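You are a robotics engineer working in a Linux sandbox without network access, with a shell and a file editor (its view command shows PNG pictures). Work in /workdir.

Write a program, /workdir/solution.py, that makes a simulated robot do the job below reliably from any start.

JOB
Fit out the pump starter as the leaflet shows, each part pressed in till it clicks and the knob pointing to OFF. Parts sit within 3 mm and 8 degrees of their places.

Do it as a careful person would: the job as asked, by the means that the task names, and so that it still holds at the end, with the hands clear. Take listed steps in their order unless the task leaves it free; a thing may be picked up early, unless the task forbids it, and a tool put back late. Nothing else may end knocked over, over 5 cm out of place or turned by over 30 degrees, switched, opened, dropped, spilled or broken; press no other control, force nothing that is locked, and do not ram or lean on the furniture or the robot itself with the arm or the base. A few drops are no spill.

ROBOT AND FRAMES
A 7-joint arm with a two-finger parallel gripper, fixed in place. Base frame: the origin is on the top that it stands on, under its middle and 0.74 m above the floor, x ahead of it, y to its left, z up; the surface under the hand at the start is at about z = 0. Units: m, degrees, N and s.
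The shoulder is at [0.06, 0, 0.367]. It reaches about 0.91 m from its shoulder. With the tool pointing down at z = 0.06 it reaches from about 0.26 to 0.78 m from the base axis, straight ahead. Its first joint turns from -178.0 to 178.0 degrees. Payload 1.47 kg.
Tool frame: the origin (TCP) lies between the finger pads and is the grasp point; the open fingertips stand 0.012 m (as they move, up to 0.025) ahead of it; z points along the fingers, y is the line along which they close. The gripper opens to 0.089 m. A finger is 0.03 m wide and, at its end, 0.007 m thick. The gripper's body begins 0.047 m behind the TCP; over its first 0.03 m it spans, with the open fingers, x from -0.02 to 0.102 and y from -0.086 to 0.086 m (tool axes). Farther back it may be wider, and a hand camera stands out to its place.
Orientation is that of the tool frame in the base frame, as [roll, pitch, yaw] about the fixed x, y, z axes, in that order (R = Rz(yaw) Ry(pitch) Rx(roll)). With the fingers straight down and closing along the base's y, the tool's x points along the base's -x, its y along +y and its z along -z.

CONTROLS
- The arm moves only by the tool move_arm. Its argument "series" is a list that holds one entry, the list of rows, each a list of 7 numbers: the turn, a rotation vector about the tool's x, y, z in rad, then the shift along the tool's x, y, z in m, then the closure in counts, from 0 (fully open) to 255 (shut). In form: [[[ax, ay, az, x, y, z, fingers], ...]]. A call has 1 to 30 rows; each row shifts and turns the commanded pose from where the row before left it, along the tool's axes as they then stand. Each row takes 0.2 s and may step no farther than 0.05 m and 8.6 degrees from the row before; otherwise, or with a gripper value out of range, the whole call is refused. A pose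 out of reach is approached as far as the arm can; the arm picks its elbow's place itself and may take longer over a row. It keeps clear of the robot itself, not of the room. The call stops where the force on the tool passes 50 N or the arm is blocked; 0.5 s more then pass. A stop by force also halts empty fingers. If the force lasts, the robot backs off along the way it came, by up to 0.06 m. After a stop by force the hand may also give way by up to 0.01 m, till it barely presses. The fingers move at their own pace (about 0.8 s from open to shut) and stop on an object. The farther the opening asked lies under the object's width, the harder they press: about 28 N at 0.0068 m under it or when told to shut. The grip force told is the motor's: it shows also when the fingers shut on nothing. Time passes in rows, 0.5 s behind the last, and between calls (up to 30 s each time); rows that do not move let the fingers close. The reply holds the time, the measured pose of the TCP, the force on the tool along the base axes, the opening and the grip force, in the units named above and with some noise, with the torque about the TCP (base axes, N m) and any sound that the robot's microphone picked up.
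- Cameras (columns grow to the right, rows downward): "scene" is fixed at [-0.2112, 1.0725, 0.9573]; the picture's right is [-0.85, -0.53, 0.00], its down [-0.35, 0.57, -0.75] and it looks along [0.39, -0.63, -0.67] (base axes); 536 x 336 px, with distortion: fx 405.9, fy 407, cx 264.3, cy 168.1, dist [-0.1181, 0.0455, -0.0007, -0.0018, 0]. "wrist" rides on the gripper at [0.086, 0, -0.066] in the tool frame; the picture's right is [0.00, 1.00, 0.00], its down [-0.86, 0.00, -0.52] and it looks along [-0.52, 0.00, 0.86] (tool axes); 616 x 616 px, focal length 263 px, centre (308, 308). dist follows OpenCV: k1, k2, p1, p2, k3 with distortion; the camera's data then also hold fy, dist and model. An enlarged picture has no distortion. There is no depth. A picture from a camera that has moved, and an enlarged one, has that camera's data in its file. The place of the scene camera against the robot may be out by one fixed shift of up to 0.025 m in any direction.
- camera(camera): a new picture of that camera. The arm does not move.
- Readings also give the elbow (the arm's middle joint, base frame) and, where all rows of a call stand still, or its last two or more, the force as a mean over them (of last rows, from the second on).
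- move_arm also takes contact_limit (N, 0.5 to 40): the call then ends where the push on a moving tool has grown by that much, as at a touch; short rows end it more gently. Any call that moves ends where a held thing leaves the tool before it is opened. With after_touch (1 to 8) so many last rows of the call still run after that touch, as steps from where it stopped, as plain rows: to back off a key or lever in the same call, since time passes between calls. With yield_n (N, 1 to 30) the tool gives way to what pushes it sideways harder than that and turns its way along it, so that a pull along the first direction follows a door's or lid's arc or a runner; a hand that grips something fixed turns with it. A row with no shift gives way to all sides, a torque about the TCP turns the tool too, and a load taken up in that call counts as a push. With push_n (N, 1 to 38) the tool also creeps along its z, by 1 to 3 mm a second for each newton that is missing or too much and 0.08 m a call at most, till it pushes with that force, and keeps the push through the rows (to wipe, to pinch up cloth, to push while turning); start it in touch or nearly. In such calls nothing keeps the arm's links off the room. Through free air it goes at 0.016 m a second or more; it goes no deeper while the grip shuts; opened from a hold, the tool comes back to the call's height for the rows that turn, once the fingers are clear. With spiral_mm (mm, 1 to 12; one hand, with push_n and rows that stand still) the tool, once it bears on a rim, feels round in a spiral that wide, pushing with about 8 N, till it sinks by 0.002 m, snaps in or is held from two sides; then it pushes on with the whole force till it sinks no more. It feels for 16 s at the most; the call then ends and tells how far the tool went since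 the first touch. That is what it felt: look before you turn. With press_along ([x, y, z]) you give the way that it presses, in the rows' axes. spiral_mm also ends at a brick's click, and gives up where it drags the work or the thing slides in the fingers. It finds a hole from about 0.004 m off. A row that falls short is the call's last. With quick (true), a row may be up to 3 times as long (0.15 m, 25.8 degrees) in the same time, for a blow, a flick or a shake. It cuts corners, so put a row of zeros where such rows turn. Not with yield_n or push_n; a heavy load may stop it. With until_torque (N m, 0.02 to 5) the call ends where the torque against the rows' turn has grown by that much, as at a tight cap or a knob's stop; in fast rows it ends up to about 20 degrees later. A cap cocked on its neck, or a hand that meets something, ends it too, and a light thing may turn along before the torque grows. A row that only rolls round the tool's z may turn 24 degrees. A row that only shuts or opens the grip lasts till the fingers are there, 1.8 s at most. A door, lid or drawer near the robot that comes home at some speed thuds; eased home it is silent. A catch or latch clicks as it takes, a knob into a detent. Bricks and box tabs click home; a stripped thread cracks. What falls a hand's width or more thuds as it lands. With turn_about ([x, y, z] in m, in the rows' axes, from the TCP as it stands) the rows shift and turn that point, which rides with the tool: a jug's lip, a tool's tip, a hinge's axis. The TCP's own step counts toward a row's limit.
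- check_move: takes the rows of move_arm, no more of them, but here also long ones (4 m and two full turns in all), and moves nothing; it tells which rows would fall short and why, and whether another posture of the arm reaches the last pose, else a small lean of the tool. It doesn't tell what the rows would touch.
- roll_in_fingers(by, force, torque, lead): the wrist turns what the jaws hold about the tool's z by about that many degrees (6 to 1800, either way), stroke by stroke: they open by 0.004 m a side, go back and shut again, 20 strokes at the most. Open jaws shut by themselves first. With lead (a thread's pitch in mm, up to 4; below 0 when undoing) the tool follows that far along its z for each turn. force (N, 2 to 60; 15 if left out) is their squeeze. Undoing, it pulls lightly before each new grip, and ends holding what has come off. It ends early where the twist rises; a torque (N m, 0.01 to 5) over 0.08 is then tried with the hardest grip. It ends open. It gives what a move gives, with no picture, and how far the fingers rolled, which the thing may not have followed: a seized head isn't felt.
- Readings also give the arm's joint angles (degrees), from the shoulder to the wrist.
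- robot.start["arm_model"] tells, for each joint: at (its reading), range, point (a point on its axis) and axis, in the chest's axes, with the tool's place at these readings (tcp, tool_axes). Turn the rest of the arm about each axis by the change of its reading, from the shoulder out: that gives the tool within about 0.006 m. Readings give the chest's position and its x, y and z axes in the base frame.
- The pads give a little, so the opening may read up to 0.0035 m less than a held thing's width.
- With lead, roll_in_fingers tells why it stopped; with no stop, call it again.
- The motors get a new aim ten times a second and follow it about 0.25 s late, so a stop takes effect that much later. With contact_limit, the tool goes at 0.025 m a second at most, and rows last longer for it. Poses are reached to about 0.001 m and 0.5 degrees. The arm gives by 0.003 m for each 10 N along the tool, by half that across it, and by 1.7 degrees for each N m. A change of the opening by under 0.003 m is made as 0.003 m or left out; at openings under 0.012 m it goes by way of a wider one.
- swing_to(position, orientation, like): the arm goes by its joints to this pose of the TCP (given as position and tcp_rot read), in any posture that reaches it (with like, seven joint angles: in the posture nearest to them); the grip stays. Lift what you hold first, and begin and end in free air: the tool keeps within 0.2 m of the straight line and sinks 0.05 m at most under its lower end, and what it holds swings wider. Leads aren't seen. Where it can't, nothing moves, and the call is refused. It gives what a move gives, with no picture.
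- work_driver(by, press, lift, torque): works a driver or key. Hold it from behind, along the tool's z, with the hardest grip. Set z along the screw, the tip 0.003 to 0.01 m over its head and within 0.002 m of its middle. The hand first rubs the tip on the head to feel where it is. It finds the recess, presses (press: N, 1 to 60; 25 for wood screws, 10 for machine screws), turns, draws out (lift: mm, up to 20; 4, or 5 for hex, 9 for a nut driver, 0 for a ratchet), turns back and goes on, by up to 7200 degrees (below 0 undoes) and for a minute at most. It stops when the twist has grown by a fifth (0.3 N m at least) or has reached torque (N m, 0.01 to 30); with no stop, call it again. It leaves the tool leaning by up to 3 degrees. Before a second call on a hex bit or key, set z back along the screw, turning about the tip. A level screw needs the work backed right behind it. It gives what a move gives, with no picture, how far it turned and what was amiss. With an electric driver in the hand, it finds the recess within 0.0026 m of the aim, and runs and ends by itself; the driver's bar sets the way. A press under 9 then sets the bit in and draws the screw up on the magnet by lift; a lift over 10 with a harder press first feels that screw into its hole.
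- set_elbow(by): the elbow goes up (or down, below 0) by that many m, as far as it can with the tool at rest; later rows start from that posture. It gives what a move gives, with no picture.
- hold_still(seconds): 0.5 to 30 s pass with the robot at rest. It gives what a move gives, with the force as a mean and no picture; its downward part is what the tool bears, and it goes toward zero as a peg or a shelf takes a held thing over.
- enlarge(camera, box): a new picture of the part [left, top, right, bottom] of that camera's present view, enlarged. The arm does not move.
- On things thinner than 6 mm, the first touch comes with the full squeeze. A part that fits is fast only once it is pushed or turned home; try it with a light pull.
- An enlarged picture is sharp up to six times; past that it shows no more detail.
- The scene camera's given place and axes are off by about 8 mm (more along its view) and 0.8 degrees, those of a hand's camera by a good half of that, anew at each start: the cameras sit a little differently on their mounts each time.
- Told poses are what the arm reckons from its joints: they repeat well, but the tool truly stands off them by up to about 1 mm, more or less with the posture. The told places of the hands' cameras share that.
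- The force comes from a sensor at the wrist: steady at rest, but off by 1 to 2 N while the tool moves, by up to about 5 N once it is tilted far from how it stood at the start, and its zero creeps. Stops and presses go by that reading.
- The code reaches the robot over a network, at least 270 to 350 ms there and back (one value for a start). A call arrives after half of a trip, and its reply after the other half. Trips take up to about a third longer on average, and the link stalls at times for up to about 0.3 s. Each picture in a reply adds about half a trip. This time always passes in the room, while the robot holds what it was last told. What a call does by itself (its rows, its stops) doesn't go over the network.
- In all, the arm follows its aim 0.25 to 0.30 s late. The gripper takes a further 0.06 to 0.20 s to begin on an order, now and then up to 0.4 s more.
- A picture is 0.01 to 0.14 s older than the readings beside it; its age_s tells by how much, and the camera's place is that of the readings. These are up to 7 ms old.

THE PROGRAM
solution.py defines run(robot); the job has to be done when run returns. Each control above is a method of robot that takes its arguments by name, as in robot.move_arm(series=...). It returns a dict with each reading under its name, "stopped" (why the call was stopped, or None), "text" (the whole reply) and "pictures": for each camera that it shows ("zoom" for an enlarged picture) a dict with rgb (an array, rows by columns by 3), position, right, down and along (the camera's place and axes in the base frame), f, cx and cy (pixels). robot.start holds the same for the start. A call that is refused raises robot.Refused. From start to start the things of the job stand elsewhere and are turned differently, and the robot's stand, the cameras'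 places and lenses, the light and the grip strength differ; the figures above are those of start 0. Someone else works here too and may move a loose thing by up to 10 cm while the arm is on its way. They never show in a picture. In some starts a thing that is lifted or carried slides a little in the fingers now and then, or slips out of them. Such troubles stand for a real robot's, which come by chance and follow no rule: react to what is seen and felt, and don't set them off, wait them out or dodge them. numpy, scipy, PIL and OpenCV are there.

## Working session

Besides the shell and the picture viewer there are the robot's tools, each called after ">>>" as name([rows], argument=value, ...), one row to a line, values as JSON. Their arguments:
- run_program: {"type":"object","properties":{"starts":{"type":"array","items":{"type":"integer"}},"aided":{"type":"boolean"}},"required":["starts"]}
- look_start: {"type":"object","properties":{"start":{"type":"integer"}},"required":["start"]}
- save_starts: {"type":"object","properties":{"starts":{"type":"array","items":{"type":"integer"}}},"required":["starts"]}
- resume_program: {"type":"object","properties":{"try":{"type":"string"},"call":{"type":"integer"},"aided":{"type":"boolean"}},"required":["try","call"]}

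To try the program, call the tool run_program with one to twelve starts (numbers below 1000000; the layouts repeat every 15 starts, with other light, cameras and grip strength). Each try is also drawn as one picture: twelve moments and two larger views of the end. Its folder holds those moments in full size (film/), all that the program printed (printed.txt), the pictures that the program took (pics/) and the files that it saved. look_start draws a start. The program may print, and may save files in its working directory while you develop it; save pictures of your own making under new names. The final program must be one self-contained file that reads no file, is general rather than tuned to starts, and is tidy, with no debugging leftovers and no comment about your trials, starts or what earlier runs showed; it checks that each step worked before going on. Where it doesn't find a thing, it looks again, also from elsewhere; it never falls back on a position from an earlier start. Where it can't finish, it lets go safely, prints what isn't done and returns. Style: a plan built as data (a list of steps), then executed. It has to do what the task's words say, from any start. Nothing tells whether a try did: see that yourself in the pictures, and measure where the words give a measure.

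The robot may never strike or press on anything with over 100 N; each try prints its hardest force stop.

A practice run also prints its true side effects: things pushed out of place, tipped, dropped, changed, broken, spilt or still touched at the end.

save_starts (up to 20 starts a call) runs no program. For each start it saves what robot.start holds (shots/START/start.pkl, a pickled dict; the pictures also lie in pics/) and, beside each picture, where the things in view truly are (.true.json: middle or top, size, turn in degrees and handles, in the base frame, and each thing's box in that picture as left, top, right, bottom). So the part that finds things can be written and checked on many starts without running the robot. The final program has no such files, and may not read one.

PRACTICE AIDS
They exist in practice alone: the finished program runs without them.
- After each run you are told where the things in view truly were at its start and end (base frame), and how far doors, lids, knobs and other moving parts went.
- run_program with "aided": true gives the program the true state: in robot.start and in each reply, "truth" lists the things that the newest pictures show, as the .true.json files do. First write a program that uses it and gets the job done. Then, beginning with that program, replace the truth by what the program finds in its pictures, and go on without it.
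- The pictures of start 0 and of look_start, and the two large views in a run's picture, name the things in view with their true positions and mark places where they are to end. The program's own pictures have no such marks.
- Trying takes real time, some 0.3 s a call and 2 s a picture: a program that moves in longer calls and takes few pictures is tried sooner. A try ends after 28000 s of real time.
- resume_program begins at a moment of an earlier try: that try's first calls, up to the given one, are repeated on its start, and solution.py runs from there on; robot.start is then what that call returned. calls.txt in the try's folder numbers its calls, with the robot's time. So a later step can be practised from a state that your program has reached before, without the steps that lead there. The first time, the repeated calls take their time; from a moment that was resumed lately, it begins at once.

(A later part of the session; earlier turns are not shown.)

```bash
cd /workdir/runs; cat 018_start13/trace.txt | cut -c1-260 | head -150; cat 018_start13/printed.txt
```

```text
   #23 POSTURE [-72.   3.   0. 142.  16.  29. -66.] [-60.1, 3.2, -12.0, 142.4, 17.8, 29.2, -67.1]
   #61 POSTURE [ -69.    3.    0.  130.   10.   54. -135.] [-53.2, 3.1, -16.2, 129.6, 10.9, 54.3, -136.1]
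offset [ 1.72  0.04 -0.14] mount [4.56 0.54 0.49 0.06 0.08 -0.19] starter [ 270.63 -319.41   -0.  ] -179.9  []
== start capacitor call 73
 move #76 bench -30>60 w36 skew0 c1.3 from [ 0.59 -0.33] to [ 0.55 -0.21]
  confirm #79 a0.94 s1.00 [-0.92 -0.62 -1.05 -0.01 0.01 0.02]
  first #83 a0.81 s0.76 a0 0.81 w36.0 [0.76 0.35 0.39 -0.10 0.01 -0.17]
  hold #89 a0.98 s0.75 a0 0.85 w36.0 same
 move #94 SEAT 0>0 w36 skew0 c0.2 from [ 0.55 -0.21] to [ 0.35 -0.36]
  LOSE start capacitor #99 [ 0.55 -0.21  0.  ]
  confirm #99 a0.02 s1.00 [-1.48 -3.58 0.04 0.03 -0.02 -0.00]
  SETBACK #99 fit the start capacitor it is not where it was
  CHANGE #116 [-123.83   15.     93.67]
  TUMBLED a0.15 s1.00 up [ 0.    0.89 -0.45] 2s
 move #122 SEAT 0>-0 w36 skew0 c0.2 from [ 0.49 -0.22] to [ 0.35 -0.36]
  confirm #125 a0.94 s1.00 [-0.10 0.21 -0.80 0.16 -0.13 0.00]
  first #129 a0.93 s0.64 a0 0.93 w36.0 [1.03 -0.11 0.44 -0.06 -0.17 -0.00]
  DROP #135
  SETBACK #135 fit the start capacitor dropped for practice
  LOSE start capacitor #137 [ 0.3  -0.34  0.06]
  CHANGE #157 [-30.8  -13.72  30.36]
  TUMBLED a0.71 s0.97 up [-0.    1.   -0.03] 1s
 move #157 bench 72>-20 w36 skew0 c4.0 from [ 0.3  -0.33] to [ 0.5  -0.21]
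  confirm #163 a0.96 s0.62 [-0.52 -0.18 -0.08 0.08 -0.02 -0.43]
  first #167 a0.98 s0.28 a0 0.98 w36.0 [-0.45 0.11 0.30 -0.61 -0.01 0.22]
  hold #173 a1.00 s0.28 a0 1.00 w36.0 same
 move #178 SEAT 0>-0 w36 skew0 c0.1 from [ 0.5  -0.21] to [ 0.35 -0.36]
  confirm #181 a0.99 s1.00 [0.18 -0.54 -0.76 0.05 -0.03 0.00]
  first #185 a0.97 s0.64 a0 0.97 w36.0 [-0.24 -0.03 0.36 -0.28 -0.16 -0.00]
   #186 t284 move_arm stopped in row 6: the held thing left the tool; the commanded pose is now the measured one F [0.3, 0.4, 0.2]
  SETBACK #186 fit the start capacitor it did not come up freely
  LOSE start capacitor #188 [ 0.5  -0.21  0.05]
 move #191 SEAT -0>-0 w36 skew0 c0.2 from [ 0.51 -0.21] to [ 0.35 -0.36]
  confirm #194 a0.99 s1.00 [-0.11 -0.13 -0.51 0.06 -0.13 -0.00]
  first #198 a0.95 s0.64 a0 0.95 w36.0 [-0.23 -0.08 -0.30 -0.13 -0.10 -0.00]
   #199 t304 move_arm stopped in row 6: the held thing left the tool; the commanded pose is now the measured one F [0.3, 0.6, 0.0]
  SETBACK #199 fit the start capacitor it did not come up freely
  LOSE start capacitor #201 [ 0.51 -0.21  0.05]
 move #204 bench -30>60 w36 skew0 c1.2 from [ 0.51 -0.21] to [ 0.52 -0.2 ]
  confirm #207 a0.98 s1.00 [0.11 -0.30 -0.30 0.02 -0.07 0.00]
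  first #211 a1.00 s0.59 a0 1.00 w35.7 [-0.60 -0.19 1.15 -0.12 0.38 0.07]
  hold #217 a1.00 s0.59 a0 1.00 w35.7 same
 move #222 bench -25>65 w36 skew0 c1.7 from [ 0.52 -0.2 ] to [ 0.5  -0.21]
  confirm #228 a0.95 s1.00 [0.36 0.10 -0.53 0.13 -0.22 0.32]
  first #232 a0.83 s0.99 a0 0.83 w35.7 [-1.02 -0.12 0.98 0.04 0.40 0.06]
  hold #237 a0.98 s0.99 a0 0.77 w35.7 [1.06 0.02 -0.20 -0.00 0.50 -0.02]
 move #242 SEAT 0>-0 w36 skew0 c0.2 from [ 0.5  -0.21] to [ 0.35 -0.36]
  confirm #247 a0.88 s1.00 [1.21 0.30 -0.57 0.36 -0.70 -0.00]
  first #251 a0.79 s0.63 a0 0.79 w35.7 [-0.49 -0.34 0.79 0.15 -0.30 0.00]
  hold #254 a0.99 s0.62 a0 0.74 w35.7 [1.28 0.26 -0.23 -0.08 1.38 0.03]
  hold #257 a0.95 s0.62 a0 0.95 w35.7 same
  starter #258 a0.92 s0.46 [-0.09 -0.43 -0.00 0.02 -0.01 -0.05]
  press #263 from [-0.39 0.09 20.43 -0.20 -0.31 -0.37]
     18.0:0 16.0:0 12.9:0 10.5:-0 8.4:0 5.8:0 3.1:-0 0.5:0 -0.2:4 -0.2:9 -0.4:14(4) -0.4:18 -0.6:21 -0.7:27 -0.7:31 -0.8:33 -2.6:35 -> none [0.41 0.19 -2.57 -0.80 -1.21 -0.69] F [-0.4  0.4  1. ]
  inspect #282 a0.96 s0.25 [-0.04 -0.18 -0.06 0.84 -0.42 -0.00]
  inspect #285 a0.95 s0.62 [0.01 -0.32 -0.40 0.60 0.19 -0.00]
  press #293 from [0.02 -0.32 22.10 0.10 -0.09 0.31]
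     19.8:0 17.1:-0 14.7:-0 11.9:0 9.8:0 7.0:0 5.0:0 2.1:0 -0.4:0 -0.4:7 -0.4:11 -0.5:16(4) -0.5:19 -0.5:25 -0.5:28(4) -0.5:33 -0.5:36 -0.6:42(5) -0.5:42 -0.6:44 -0.5:43 -0.5:45 -> none [0.22 0.58 -0.30 -1.60 -0.20 0.41] F [-1.3  1.3  4.2]
  inspect #319 a0.95 s0.61 [-0.01 -0.30 -0.51 0.56 0.30 -0.00]
== run capacitor call 338
 move #341 bench -20>70 w28 skew0 c1.9 from [ 0.53 -0.37] to [ 0.53 -0.4 ]
  confirm #345 a0.99 s1.00 [0.08 -1.00 -0.40 -0.15 -0.07 0.01]
  first #349 a0.99 s0.79 a0 0.99 w28.1 [0.88 -0.14 0.58 0.08 0.03 0.22]
  hold #355 a0.96 s0.79 a0 0.96 w28.1 same
 move #360 SEAT 0>-0 w28 skew0 c0.3 from [ 0.53 -0.4 ] to [ 0.3  -0.36]
  confirm #366 a0.93 s1.00 [0.29 -1.10 0.12 0.09 0.05 -0.00]
  first #370 a0.94 s0.60 a0 0.94 w28.1 [0.10 -0.12 0.54 0.09 -0.03 0.00]
  DROP #376
  SETBACK #376 fit the run capacitor dropped for practice
  LOSE run capacitor #378 [ 0.3  -0.34  0.07]
  CHANGE #400 [ 1.08 -6.93 22.27]
  TUMBLED a0.83 s0.98 up [0.   0.93 0.36] 1s
 move #400 bench -9>12 w28 skew0 c1.9 from [ 0.28 -0.34] to [ 0.52 -0.22]
  confirm #404 a0.94 s0.88 [0.13 -0.52 0.50 0.14 0.02 0.05]
  first #408 a0.96 s0.40 a0 0.96 w27.5 [-0.15 -0.15 0.81 0.01 0.21 -0.08]
   #411 t625 swing_to stopped: the held thing left the tool; the commanded pose is now the measured one F [0.2, 0.5, 0.1]
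   #411 POSTURE [-25.  19.  -1. 136.  -3.  13.   7.] [-59.4, 10.3, 2.0, 138.0, 3.7, 40.6, 14.7]
  SETBACK #411 fit the run capacitor the arm stopped on its way (the held thing left the tool; the commanded pose is now the measured one)
  LOSE run capacitor #413 [ 0.28 -0.34  0.11]
  CHANGE #433 [ 40.09 111.27  16.55]
  TUMBLED a0.09 s0.78 up [-0.    0.72  0.69] 1s
 move #439 bench -30>60 w28 skew0 c2.7 from [ 0.16 -0.49] to [-0.06 -0.58]
  confirm #444 a0.98 s0.99 [0.19 -0.26 -0.39 -0.03 -0.26 -0.09]
  first #448 a0.98 s0.95 a0 0.98 w28.1 [-0.02 -0.18 0.51 0.15 -0.50 0.26]
  hold #454 a0.96 s0.95 a0 0.96 w28.1 same
   #456 t699 move_arm stopped in row 5: FORCE F [0.2, 0.4, -0.3]
 move #458 SEAT 0>0 w28 skew0 c0.3 from [-0.06 -0.58] to [ 0.3  -0.36]
  confirm #463 a1.00 s1.00 [0.37 0.38 0.35 -0.04 0.15 -0.00]
  first #467 a0.95 s0.59 a0 0.95 w28.1 [-0.36 0.30 0.05 -0.37 -0.09 -0.00]
  hold #472 a0.88 s0.59 a0 0.88 w28.1 same
  hold #475 a0.92 s0.59 a0 0.92 w28.1 same
  starter #476 a0.88 s0.51 [-0.12 0.24 -0.29 -0.03 -0.01 0.04]
  press #479 from [-0.15 -0.20 18.52 0.15 0.31 0.07]
     16.4:0 14.4:0 13.0:4 11.9:8 11.0:10 7.1:6 6.5:10 5.9:15 5.4:18 4.8:22 4.1:26 0.2:22* -> CLICK [-0.05 -0.50 0.22 -0.55 -0.49 0.07] F [ 0.3 -0.4  0.5]
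  inspect #495 a0.90 s0.62 [0.13 0.06 0.35 -0.18 0.27 -0.00]
== relay call 510
 move #513 bench 12>12 w44 skew0 c1.4 from [ 0.63 -0.49] to [ 0.49 -0.45]
  confirm #516 a1.00 s0.99 [-0.56 -0.35 -0.58 -0.72 0.45 -0.07]
  first #520 a1.00 s0.80 a0 1.00 w44.1 [0.63 -0.26 0.04 -0.15 -0.11 -0.28]
  hold #523 a1.00 s0.80 a0 1.00 w44.1 same
 move #528 bench -30>60 w29 skew0 c1.4 from [ 0.49 -0.45] to [ 0.55 -0.37]
  confirm #531 a1.00 s1.00 [-0.99 -0.41 -1.13 -0.50 0.18 -0.23]
  first #535 a1.00 s0.65 a0 1.00 w29.9 [0.11 -0.29 0.40 0.46 -0.14 0.73]
  hold #541 a0.99 s0.72 a0 0.99 w29.9 same
 move #546 SEAT 0>0 w22 skew0 c0.6 from [ 0.55 -0.37] to [ 0.25 -0.36]
  confirm #554 a0.99 s1.00 [0.48 0.01 -0.85 -0.23 -0.09 0.06]
  first #558 a0.94 s0.46 a0 0.94 w22.0 [0.22 -0.08 -0.55 0.02 -0.08 -0.07]
  DROP #564
  SETBACK #564 fit the relay dropped for practice
  LOSE relay #566 [ 0.19 -0.26  0.08]
 move #570 bench -24>-24 w29 skew0 c2.8 from [ 0.18 -0.22] to [ 0.34 -0.07]
  confirm #575 a0.99 s1.00 [-0.01 -0.29 -0.40 -0.54 -0.41 -0.16]
  first #579 a0.95 s0.76 a0 0.95 w29.6 [-0.17 -0.42 0.14 -0.24 -0.12 -0.82]
  hold #582 a0.98 s0.80 a0 0.98 w29.6 same
 move #587 bench -20>70 w29 skew0 c3.5 from [ 0.34 -0.07] to [ 0.53 -0.21]
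  confirm #592 a1.00 s1.00 [-0.03 -0.75 -0.78 -0.34 -0.18 -1.02]
  first #596 a0.99 s0.63 a0 0.99 w29.9 [0.88 -0.10 -0.52 -0.16 0.14 -0.38]
  hold #602 a0.99 s0.64 a0 0.99 w29.9 same
 move #607 SEAT 0>0 w22 skew0 c0.4 from [ 0.53 -0.21] to [ 0.25 -0.36]
  confirm #614 a0.99 s1.00 [-0.17 0.30 -0.82 0.24 -0.00 0.18]
  first #618 a1.00 s0.47 a0 1.00 w22.0 [0.34 0.06 0.99 -0.12 0.10 0.52]
  hold #622 a1.00 s0.48 a0 1.00 w22.0 same
  hold #625 a1.00 s0.48 a0 1.00 w22.0 same
  starter #626 a0.87 s0.46 [0.04 0.29 -0.29 -0.02 -0.01 0.09]
  press #633 from [0.19 -0.27 12.70 0.18 0.32 -0.10]
     10.2:0 9.0:4 7.5:6 6.8:7 6.3:12 5.3:14 4.4:18 3.9:21 0.4:18* -> CLICK [-0.61 -0.07 0.30 -0.61 -0.09 -0.40] F [-0.3  0.1  1.1]
  inspect #646 a1.00 s0.81 [-0.31 -0.07 -1.30 -0.93 -2.58 0.08]
== overload trip call 661
 move #664 bench -25>65 w32 skew0 c3.6 from [ 0.46 -0.37] to [ 0.53 -0.37]
   #670 POSTURE [ -28.   32.  -11.  136.    9.  -11. -171.] [-26.2, 32.0, -16.9, 135.8, -13.6, -11.4, -151.3]
  confirm #671 a1.00 s1.00 [0.28 -1.57 -1.09 -0.19 -0.09 -0.07]
  first #675 a1.00 s0.55 a0 1.00 w31.9 [0.68 -0.04 0.10 -0.02 0.16 -0.03]
  hold #680 a1.00 s0.54 a0 0.27 w31.9 [-0.32 -0.04 2.56 -0.06 0.47 0.01]
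 move #685 SEAT 0>0 w26 skew0 c0.7 from [ 0.53 -0.37] to [ 0.19 -0.36]
  confirm #693 a1.00 s1.00 [-0.16 1.23 -0.90 -0.12 -0.20 0.22]
  first #697 a1.00 s0.60 a0 1.00 w26.1 [1.13 -0.07 0.60 -0.21 0.04 0.51]
  DROP #703
  SETBACK #703 fit the overload trip dropped for practice
  LOSE overload trip #705 [ 0.24 -0.37  0.09]
 move #708 bench 1>-0 w26 skew0 c1.3 from [ 0.24 -0.48] to [ 0.33 -0.46]
  confirm #711 a0.83 s1.00 [-0.79 0.18 -0.17 0.70 0.08 0.95]
  first #715 a0.66 s0.57 a0 0.66 w26.1 [-0.35 -0.21 0.69 -0.15 0.55 0.41]
  hold #718 a1.00 s0.57 a0 0.82 w26.1 [-0.00 0.05 -0.93 -0.08 2.12 -0.13]
 move #723 bench -25>65 w26 skew0 c2.2 from [ 0.33 -0.46] to [ 0.31 -0.47]
  confirm #729 a1.00 s1.00 [1.39 -0.03 -0.75 0.26 -0.46 0.26]
  first #733 a0.98 s0.48 a0 0.98 w26.1 [-0.10 0.35 0.43 -0.17 0.17 -0.58]
  hold #738 a1.00 s0.49 a0 1.00 w26.1 same
 move #743 SEAT 0>-0 w26 skew0 c0.3 from [ 0.31 -0.47] to [ 0.19 -0.36]
  confirm #749 a1.00 s1.00 [1.19 -0.51 -1.21 0.18 0.13 -0.14]
  first #753 a0.99 s0.50 a0 0.99 w26.1 [-0.53 -0.16 0.68 0.16 0.07 -0.12]
fit the start capacitor: it is not where it was
fit the start capacitor: dropped for practice
fit the start capacitor: it did not come up freely
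fit the start capacitor: it did not come up freely
fit the run capacitor: dropped for practice
fit the run capacitor: the arm stopped on its way (the held thing left the tool; the commanded pose is now the measured one)
fit the relay: dropped for practice
fit the overload trip: dropped for practice
fit the first fuse: dropped for practice
fit the second fuse: dropped for practice
fit the second fuse: it did not come up freely
free the hand: the arm stopped on its way (the force on the tool passed its limit at 124 N (the readings are from after the stop); the commanded pose is now the measured one)
free the hand: the arm stopped on its way (the force on the tool passed its limit at 62 N (the readings are from after the stop); the commanded pose is now the measured one)
free the hand: the arm stopped on its way (the force on the tool passed its limit at 59 N (the readings are from after the stop); the commanded pose is now the measured one)
undone ['fit the second fuse']
```

```bash
cd /workdir/runs; cat 018_start9/trace.txt | cut -c1-260 | head -60; echo; cat 018_start11/trace.txt | cut -c1-260 | head -80; cat ../dev/L.py; cat ../dev/fv.py
```

```text
offset [ 1.27 -0.9  -0.15] mount [-3.17 -1.75 -1.18 -0.08 -0.60 0.15] starter [530.3  -76.98  -0.  ] -45.1  []
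== start capacitor call 68
 move #72 bench -0>0 w56 skew0 c0.8 from [ 0.7  -0.12] to [ 0.69 -0.06]
  confirm #75 a0.96 s0.98 [0.04 -0.34 -1.13 -0.26 -0.13 -0.08]
  first #79 a0.98 s0.72 a0 0.98 w56.1 [0.43 0.36 0.94 -0.08 -0.00 -0.20]
  hold #82 a0.94 s0.72 a0 0.94 w56.1 same
 move #87 bench -30>60 w36 skew0 c1.6 from [ 0.69 -0.06] to [ 0.68 -0.03]
  confirm #91 a0.94 s1.00 [-1.66 -0.53 -1.25 -0.20 -0.12 -0.08]
  first #95 a0.84 s0.73 a0 0.84 w35.7 [0.75 0.73 0.22 -0.25 -0.20 -0.44]
  hold #100 a0.95 s0.70 a0 0.76 w35.7 [0.25 -0.12 0.51 0.08 0.76 0.14]
 move #105 SEAT 0>0 w36 skew0 c0.3 from [ 0.68 -0.03] to [0.5  0.01]
  confirm #110 a0.97 s1.00 [0.45 -0.28 -1.03 -0.17 -0.07 0.00]
  first #114 a0.88 s0.64 a0 0.88 w36.0 [-0.18 0.35 0.82 0.12 -0.40 0.00]
  DROP #118
  SETBACK #118 fit the start capacitor dropped for practice
  LOSE start capacitor #120 [ 0.56 -0.11  0.08]
  CHANGE #138 [124.84  97.8   18.84]
  TUMBLED a0.11 s1.00 up [0.   0.98 0.18] 1s
  SETBACK #167 fit the start capacitor it is not to be found
  CHANGE #187 [124.73  97.91  18.84]
  TUMBLED a0.09 s0.99 up [0.   1.   0.07] 2s
  SETBACK #216 fit the start capacitor it is not to be found
  CHANGE #236 [127.61  99.09  17.68]
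  TUMBLED a0.10 s1.00 up [0.   0.99 0.15] 2s
  SETBACK #265 fit the start capacitor it is not to be found
  CHANGE #285 [124.55  98.55  18.96]
  TUMBLED a0.11 s1.00 up [0.   0.99 0.1 ] 1s
  SETBACK #314 fit the start capacitor it is not to be found
  CHANGE #334 [127.65  99.32  17.67]
  TUMBLED a0.11 s1.00 up [ 0.    1.   -0.07] 1s
  SETBACK #363 fit the start capacitor it is not to be found
  CHANGE #383 [124.76  98.2   18.8 ]
  TUMBLED a0.11 s1.00 up [-0.    0.97  0.23] 1s
  SETBACK #412 fit the start capacitor it is not to be found
  CHANGE #432 [124.94  98.22  18.74]
  TUMBLED a0.11 s1.00 up [-0.    0.99  0.1 ] 1s
  SETBACK #461 fit the start capacitor it is not to be found
END undone ['fit the start capacitor', 'fit the run capacitor', 'fit the relay', 'fit the overload trip', 'fit the first fuse', 'fit the second fuse', 'fit the blue link plug', 'fit the yellow link plug', 'fit the red link plug', 'lay the knob ready', 'fit the

offset [ 1.54 -0.54 -0.12] mount [-0.16 0.91 4.01 0.10 0.05 0.05] starter [ 469.74 -271.52   -0.  ] 179.8  []
== start capacitor call 72
 move #75 bench -30>60 w36 skew0 c1.8 from [ 0.71 -0.37] to [ 0.68 -0.03]
  confirm #79 a0.96 s1.00 [0.07 1.06 0.16 -0.35 -0.18 0.06]
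  first #83 a0.80 s0.71 a0 0.80 w36.0 [0.59 0.10 0.44 0.06 0.04 0.11]
  hold #89 a0.89 s0.70 a0 0.89 w36.0 same
 move #94 SEAT 0>-0 w36 skew0 c0.2 from [ 0.68 -0.03] to [ 0.55 -0.31]
  confirm #99 a0.97 s1.00 [0.97 -0.50 -0.29 -0.07 0.00 -0.01]
  first #103 a0.93 s0.64 a0 0.93 w36.0 [-0.17 -0.10 0.39 0.16 -0.02 0.00]
  DROP #107
  SETBACK #107 fit the start capacitor dropped for practice
  LOSE start capacitor #109 [ 0.55 -0.31  0.06]
  CHANGE #126 [-92.77  32.12  38.4 ]
  TUMBLED a0.81 s1.00 up [0.   0.98 0.2 ] 2s
 move #126 bench -23>55 w36 skew0 c1.6 from [ 0.54 -0.32] to [ 0.6  -0.03]
  confirm #129 a0.99 s1.00 [0.30 0.45 0.73 -0.16 0.22 0.24]
  first #133 a0.97 s1.00 a0 0.97 w36.0 [0.06 0.06 -0.52 -0.00 0.03 -0.01]
  hold #139 a0.93 s1.00 a0 0.93 w36.0 same
 move #144 SEAT 0>-0 w36 skew0 c0.2 from [ 0.6  -0.03] to [ 0.55 -0.31]
  confirm #150 a0.95 s1.00 [1.33 -0.62 -0.35 0.02 -0.10 -0.00]
  first #154 a0.93 s0.63 a0 0.93 w36.0 [0.08 0.05 -0.06 0.07 -0.13 0.00]
  hold #157 a0.96 s0.63 a0 0.96 w36.0 same
  hold #160 a0.94 s0.63 a0 0.94 w36.0 same
  starter #161 a0.89 s0.44 [-0.12 0.50 -0.20 -0.01 0.01 -0.02]
  press #162 from [-0.17 -0.20 21.16 -0.01 -0.03 0.41]
     18.2:-0 15.9:0 13.3:0 12.3:3 10.9:6 8.5:5 6.4:6 5.9:9 5.4:12 4.9:15 4.4:17 3.9:19 0.5:17* -> CLICK [-0.27 0.30 0.46 -0.41 -0.63 0.31] F [0.1 0.4 0.9]
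  inspect #179 a0.96 s0.62 [0.05 0.20 0.08 -0.59 -0.49 -0.01]
== run capacitor call 194
 move #197 bench 50>-40 w28 skew0 c1.8 from [ 0.82 -0.2 ] to [ 0.68 -0.03]
  confirm #201 a0.99 s0.97 [0.02 1.49 -0.05 0.01 0.05 0.18]
  first #205 a1.00 s0.63 a0 1.00 w28.0 [-0.66 -0.09 0.64 0.31 0.04 -0.26]
  hold #210 a0.98 s0.63 a0 0.98 w28.0 same
 move #215 SEAT 0>0 w28 skew0 c0.3 from [ 0.68 -0.03] to [ 0.5  -0.31]
  confirm #219 a1.00 s1.00 [0.03 -0.60 0.20 -0.19 -0.03 -0.00]
  first #223 a0.99 s0.61 a0 0.99 w28.0 [-0.06 -0.07 1.16 0.23 -0.08 0.00]
  DROP #228
  SETBACK #228 fit the run capacitor dropped for practice
  LOSE run capacitor #230 [ 0.55 -0.32  0.09]
 move #233 bench -0>-0 w50 skew0 c1.2 from [ 0.47 -0.44] to [ 0.43 -0.41]
  confirm #237 a0.98 s0.97 [0.29 0.56 -0.42 0.10 0.18 -0.05]
  first #241 a0.98 s0.61 a0 0.98 w50.0 [-0.38 -0.03 -0.97 -0.05 0.00 -0.39]
  hold #244 a0.96 s0.61 a0 0.96 w50.0 same
 move #249 bench -25>65 w28 skew0 c2.6 from [ 0.43 -0.41] to [ 0.6  -0.03]
  confirm #254 a1.00 s1.00 [0.31 -0.73 -0.05 -0.17 -0.28 -0.54]
  first #258 a0.95 s0.92 a0 0.95 w27.6 [0.04 0.14 -0.10 -0.08 -0.46 -0.17]
  hold #265 a0.95 s0.93 a0 0.95 w27.6 same
 move #270 SEAT 0>-0 w28 skew0 c0.2 from [ 0.6  -0.03] to [ 0.5  -0.31]
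  confirm #276 a0.94 s1.00 [0.06 -0.12 -0.06 -0.17 -0.11 0.00]
  first #280 a0.96 s0.60 a0 0.96 w28.0 [-0.96 0.20 0.67 -0.20 -0.01 -0.00]
  hold #284 a0.97 s0.60 a0 0.97 w28.0 same
  hold #287 a0.96 s0.60 a0 0.96 w28.0 same
  starter #288 a0.92 s0.57 [-0.29 0.54 -0.18 -0.00 -0.04 0.06]
  press #289 from [-0.36 -0.13 18.39 -0.19 0.14 0.13]
     16.2:-0 13.2:1 12.5:3 11.7:8 10.8:10 7.3:6 6.4:9 5.9:12 5.3:16 4.9:20 4.5:22 4.1:26 3.3:25 -0.3:23* -> CLICK [-0.46 0.67 -0.31 -0.69 -1.26 0.23] F [0.6 0.1 0.6]
  inspect #307 a0.99 s0.63 [-0.12 0.38 0.58 -0.92 -0.66 0.01]
== relay call 320
 move #323 bench 0>-0 w44 skew0 c1.1 from [ 0.71 -0.21] to [ 0.66 -0.02]
  confirm #326 a1.00 s1.00 [-0.52 0.59 -0.66 0.58 0.26 -0.02]
  first #330 a1.00 s0.76 a0 1.00 w44.0 [-0.01 0.08 0.24 0.42 0.07 -0.16]
  hold #333 a1.00 s0.76 a0 1.00 w44.0 same
 move #338 bench -20>70 w29 skew0 c1.8 from [ 0.66 -0.02] to [ 0.68 -0.03]
  confirm #342 a1.00 s1.00 [0.30 -0.06 -0.96 0.26 0.62 -0.31]
  first #346 a1.00 s0.68 a0 1.00 w30.0 [1.13 0.07 0.03 0.14 0.03 0.42]
  hold #352 a1.00 s0.67 a0 1.00 w30.0 same
 move #357 SEAT 0>0 w22 skew0 c0.4 from [ 0.68 -0.03] to [ 0.44 -0.31]
  confirm #363 a0.99 s1.00 [-0.83 -0.63 -0.85 0.03 -0.12 -0.09]
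  first #367 a0.99 s0.45 a0 0.99 w22.0 [-0.60 0.21 0.17 -0.07 -0.04 0.32]
  DROP #373
  SETBACK #373 fit the relay dropped for practice
  LOSE relay #375 [ 0.52 -0.31  0.08]
 move #378 bench 0>-0 w29 skew0 c1.2 from [ 0.5  -0.43] to [ 0.44 -0.41]
  confirm #381 a0.98 s1.00 [0.29 0.40 -0.29 0.04 -0.15 0.42]
  first #385 a0.92 s0.85 a0 0.92 w30.0 [-0.54 0.10 -0.13 0.27 -0.16 -0.21]
  hold #388 a0.92 s0.81 a0 0.92 w30.0 same
 move #393 bench 50>-40 w29 skew0 c2.6 from [ 0.44 -0.41] to [ 0.42 -0.42]
  confirm #398 a0.96 s0.93 [0.10 -0.33 -0.25 0.19 -0.03 0.21]
  first #402 a0.91 s0.65 a0 0.91 w30.0 [-0.24 0.14 0.24 -0.26 0.02 0.22]
  hold #409 a0.91 s0.65 a0 0.91 w30.0 same
 move #414 SEAT 0>0 w22 skew0 c0.4 from [ 0.42 -0.42] to [ 0.44 -0.31]
  confirm #419 a0.99 s1.00 [0.24 -0.57 -0.70 -0.45 -0.06 -0.22]
import glob,json,pickle,sys,time
from PIL import Image
for _f in sorted(glob.glob('/workdir/src/[a-z]_*.py')): exec(compile(open(_f).read(),_f,'exec'))
np.set_printoptions(precision=2,suppress=True,linewidth=170)
def loadpic(f):
    j=json.load(open(f[:-4]+'.json')); j['rgb']=np.array(Image.open(f).convert('RGB')); return j
def overlay(view,items,img=None,col=(0,255,255),up=1):
    img=cv2.resize(view.rgb,None,fx=up,fy=up,interpolation=cv2.INTER_CUBIC) if img is None else img
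    for shape,frame in items:
        sc=view.scale_at(carry(frame,shape.middle))
        pts,_=shape.contour(carry(inverse(frame),view.eye),3/sc/up)
        w=carry(frame,pts); w=w[~view.screened(w)]
        for u,v in (view.project(w)+0.5)*up-0.5:
            if 0<=u<img.shape[1]-1 and 0<=v<img.shape[0]-1: img[int(round(v)),int(round(u))]=col
    return img
def sheet(ims,cols,out='/tmp/a.png',size=None):
    if size: ims=[cv2.resize(i,(size,size*i.shape[0]//i.shape[1]),interpolation=cv2.INTER_AREA) for i in ims]
    h=max(i.shape[0] for i in ims);w=max(i.shape[1] for i in ims)
    W=np.zeros((h*((len(ims)+cols-1)//cols),w*cols,3),np.uint8)
    for k,i in enumerate(ims): W[k//cols*h:k//cols*h+i.shape[0],k%cols*w:k%cols*w+i.shape[1]]=i
    Image.fromarray(W).save(out)
def fit_dims(make,p0,views,frames,leeway=None,reaches=(2,1.2,0.7,0.5),sig=3.0):
    """offline: fit shape parameters (mm); frames: one per group of views"""
    p=np.array(p0,float);frames=list(frames)
    for reach in np.array(reaches)*MM:
      for rep in range(2):
        S=make(p)
        if leeway is not None: frames=[fit_edges(S,f,vs,leeway,[reach/MM]).frame for f,vs in zip(frames,views)]
        Sd=[make(p+0.02*e) for e in np.eye(len(p))]
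        rows=[];rhs=[]
        for g,(f,vs) in enumerate(zip(frames,views)):
          for v in vs:
            m=EdgeMatch(v,S,f,reach)
            if len(m.points)<5: continue
            ways,trust=m.misses(f,reach*0.4);eye=carry(inverse(f),v.eye)
            def segs(S): return np.concatenate([s.outline(eye) for s in S.solids if s.outlined]+[e for e,fa in S.lines])
            def sd(S):
                E=v.project(carry(f,segs(S)));a=E[:,0];d=E[:,1]-E[:,0];q=m.pixels[:,None]-a
                t=np.clip((q*d).sum(2)/np.maximum((d*d).sum(1),1e-9),0,1);r=q-t[...,None]*d
                k=(r*r).sum(2).argmin(1);return -(r[np.arange(len(k)),k]*m.normals).sum(1)/m.scale
            J=np.array([sd(s)/0.02 for s in Sd]).T
            JP=np.zeros((len(J),6*len(frames)))
            if leeway is not None: JP[:,6*g:6*g+6]=m.slopes(f)[0]*leeway
            w=np.sqrt(trust)/EDGE_NOISE;rows.append(np.c_[J,JP]*w[:,None]);rhs.append(ways*w)
        A=np.vstack(rows);b=np.concatenate(rhs);n=A.shape[1]
        pr=np.r_[np.ones(len(p))/np.array(sig)**2,np.ones(n-len(p))]
        N=A.T@A+np.diag(pr)
        x=np.linalg.solve(N,A.T@b+pr*np.r_[np.array(p0)-p,np.zeros(n-len(p))]);p+=x[:len(p)]
        if leeway is not None: frames=[nudged(f,x[len(p)+6*g:len(p)+6*g+6]*leeway) for g,f in enumerate(frames)]
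    return p,frames,np.sqrt(np.diag(np.linalg.inv(N)))[:len(p)]
def undistorted(p):
    K=np.array([[p['f'],0,p['cx']-.5],[0,p.get('fy',p['f']),p['cy']-.5],[0,0,1]]);K2=K.copy();K2[1,1]=p['f']
    q=dict(p);q['rgb']=cv2.undistort(p['rgb'],K,np.array(p['dist'],float),None,K2);return q
def start(i): return pickle.load(open(f'/workdir/shots/{i}/start.pkl','rb'))
def truth(i):
    d={}
    for c in ('scene','wrist'):
        for t in json.load(open(f'/workdir/shots/{i}/pics/000_{c}.true.json'))['things']: d[(t['name'],tuple(t['centre']))]=t
    return list(d.values())
from L import *
def fits(run): return pickle.load(open(f'/workdir/runs/{run}/fits.pkl','rb'))
def fview(d):
    rgb=cv2.imdecode(d['jpg'],1)
    return View(dict(rgb=rgb,f=d['f'],cx=d['centre'][0]+.5,cy=d['centre'][1]+.5,position=d['frame'][:3,3],right=d['frame'][:3,0],down=d['frame'][:3,1],along=d['frame'][:3,2]))
def fshape(d): return STARTER if d['tag']=='starter' else leaflet_parts()[d['part']].kind.shape
def draw(d,size=400,exp=True):
    v=fview(d);img=overlay(v,[(fshape(d),d['fit'])])
    if exp: img=overlay(v,[(fshape(d),d['expected'])],img,(255,0,255))
    img=cv2.resize(img,(size,size),interpolation=cv2.INTER_AREA)
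    cv2.putText(img,f"{d['tag']} {d['call']} {d['agreement']:.2f}",(3,14),0,0.5,(255,255,0));return img
if __name__=='__main__':
    F=fits(sys.argv[1]);calls=[int(c) for c in sys.argv[2:]]
    ims=[draw(d,size=500 if len(calls)<=6 else 380) for c in calls for d in F if d['call']==c]
    sheet(ims,3 if len(ims)<=6 else 4)
```

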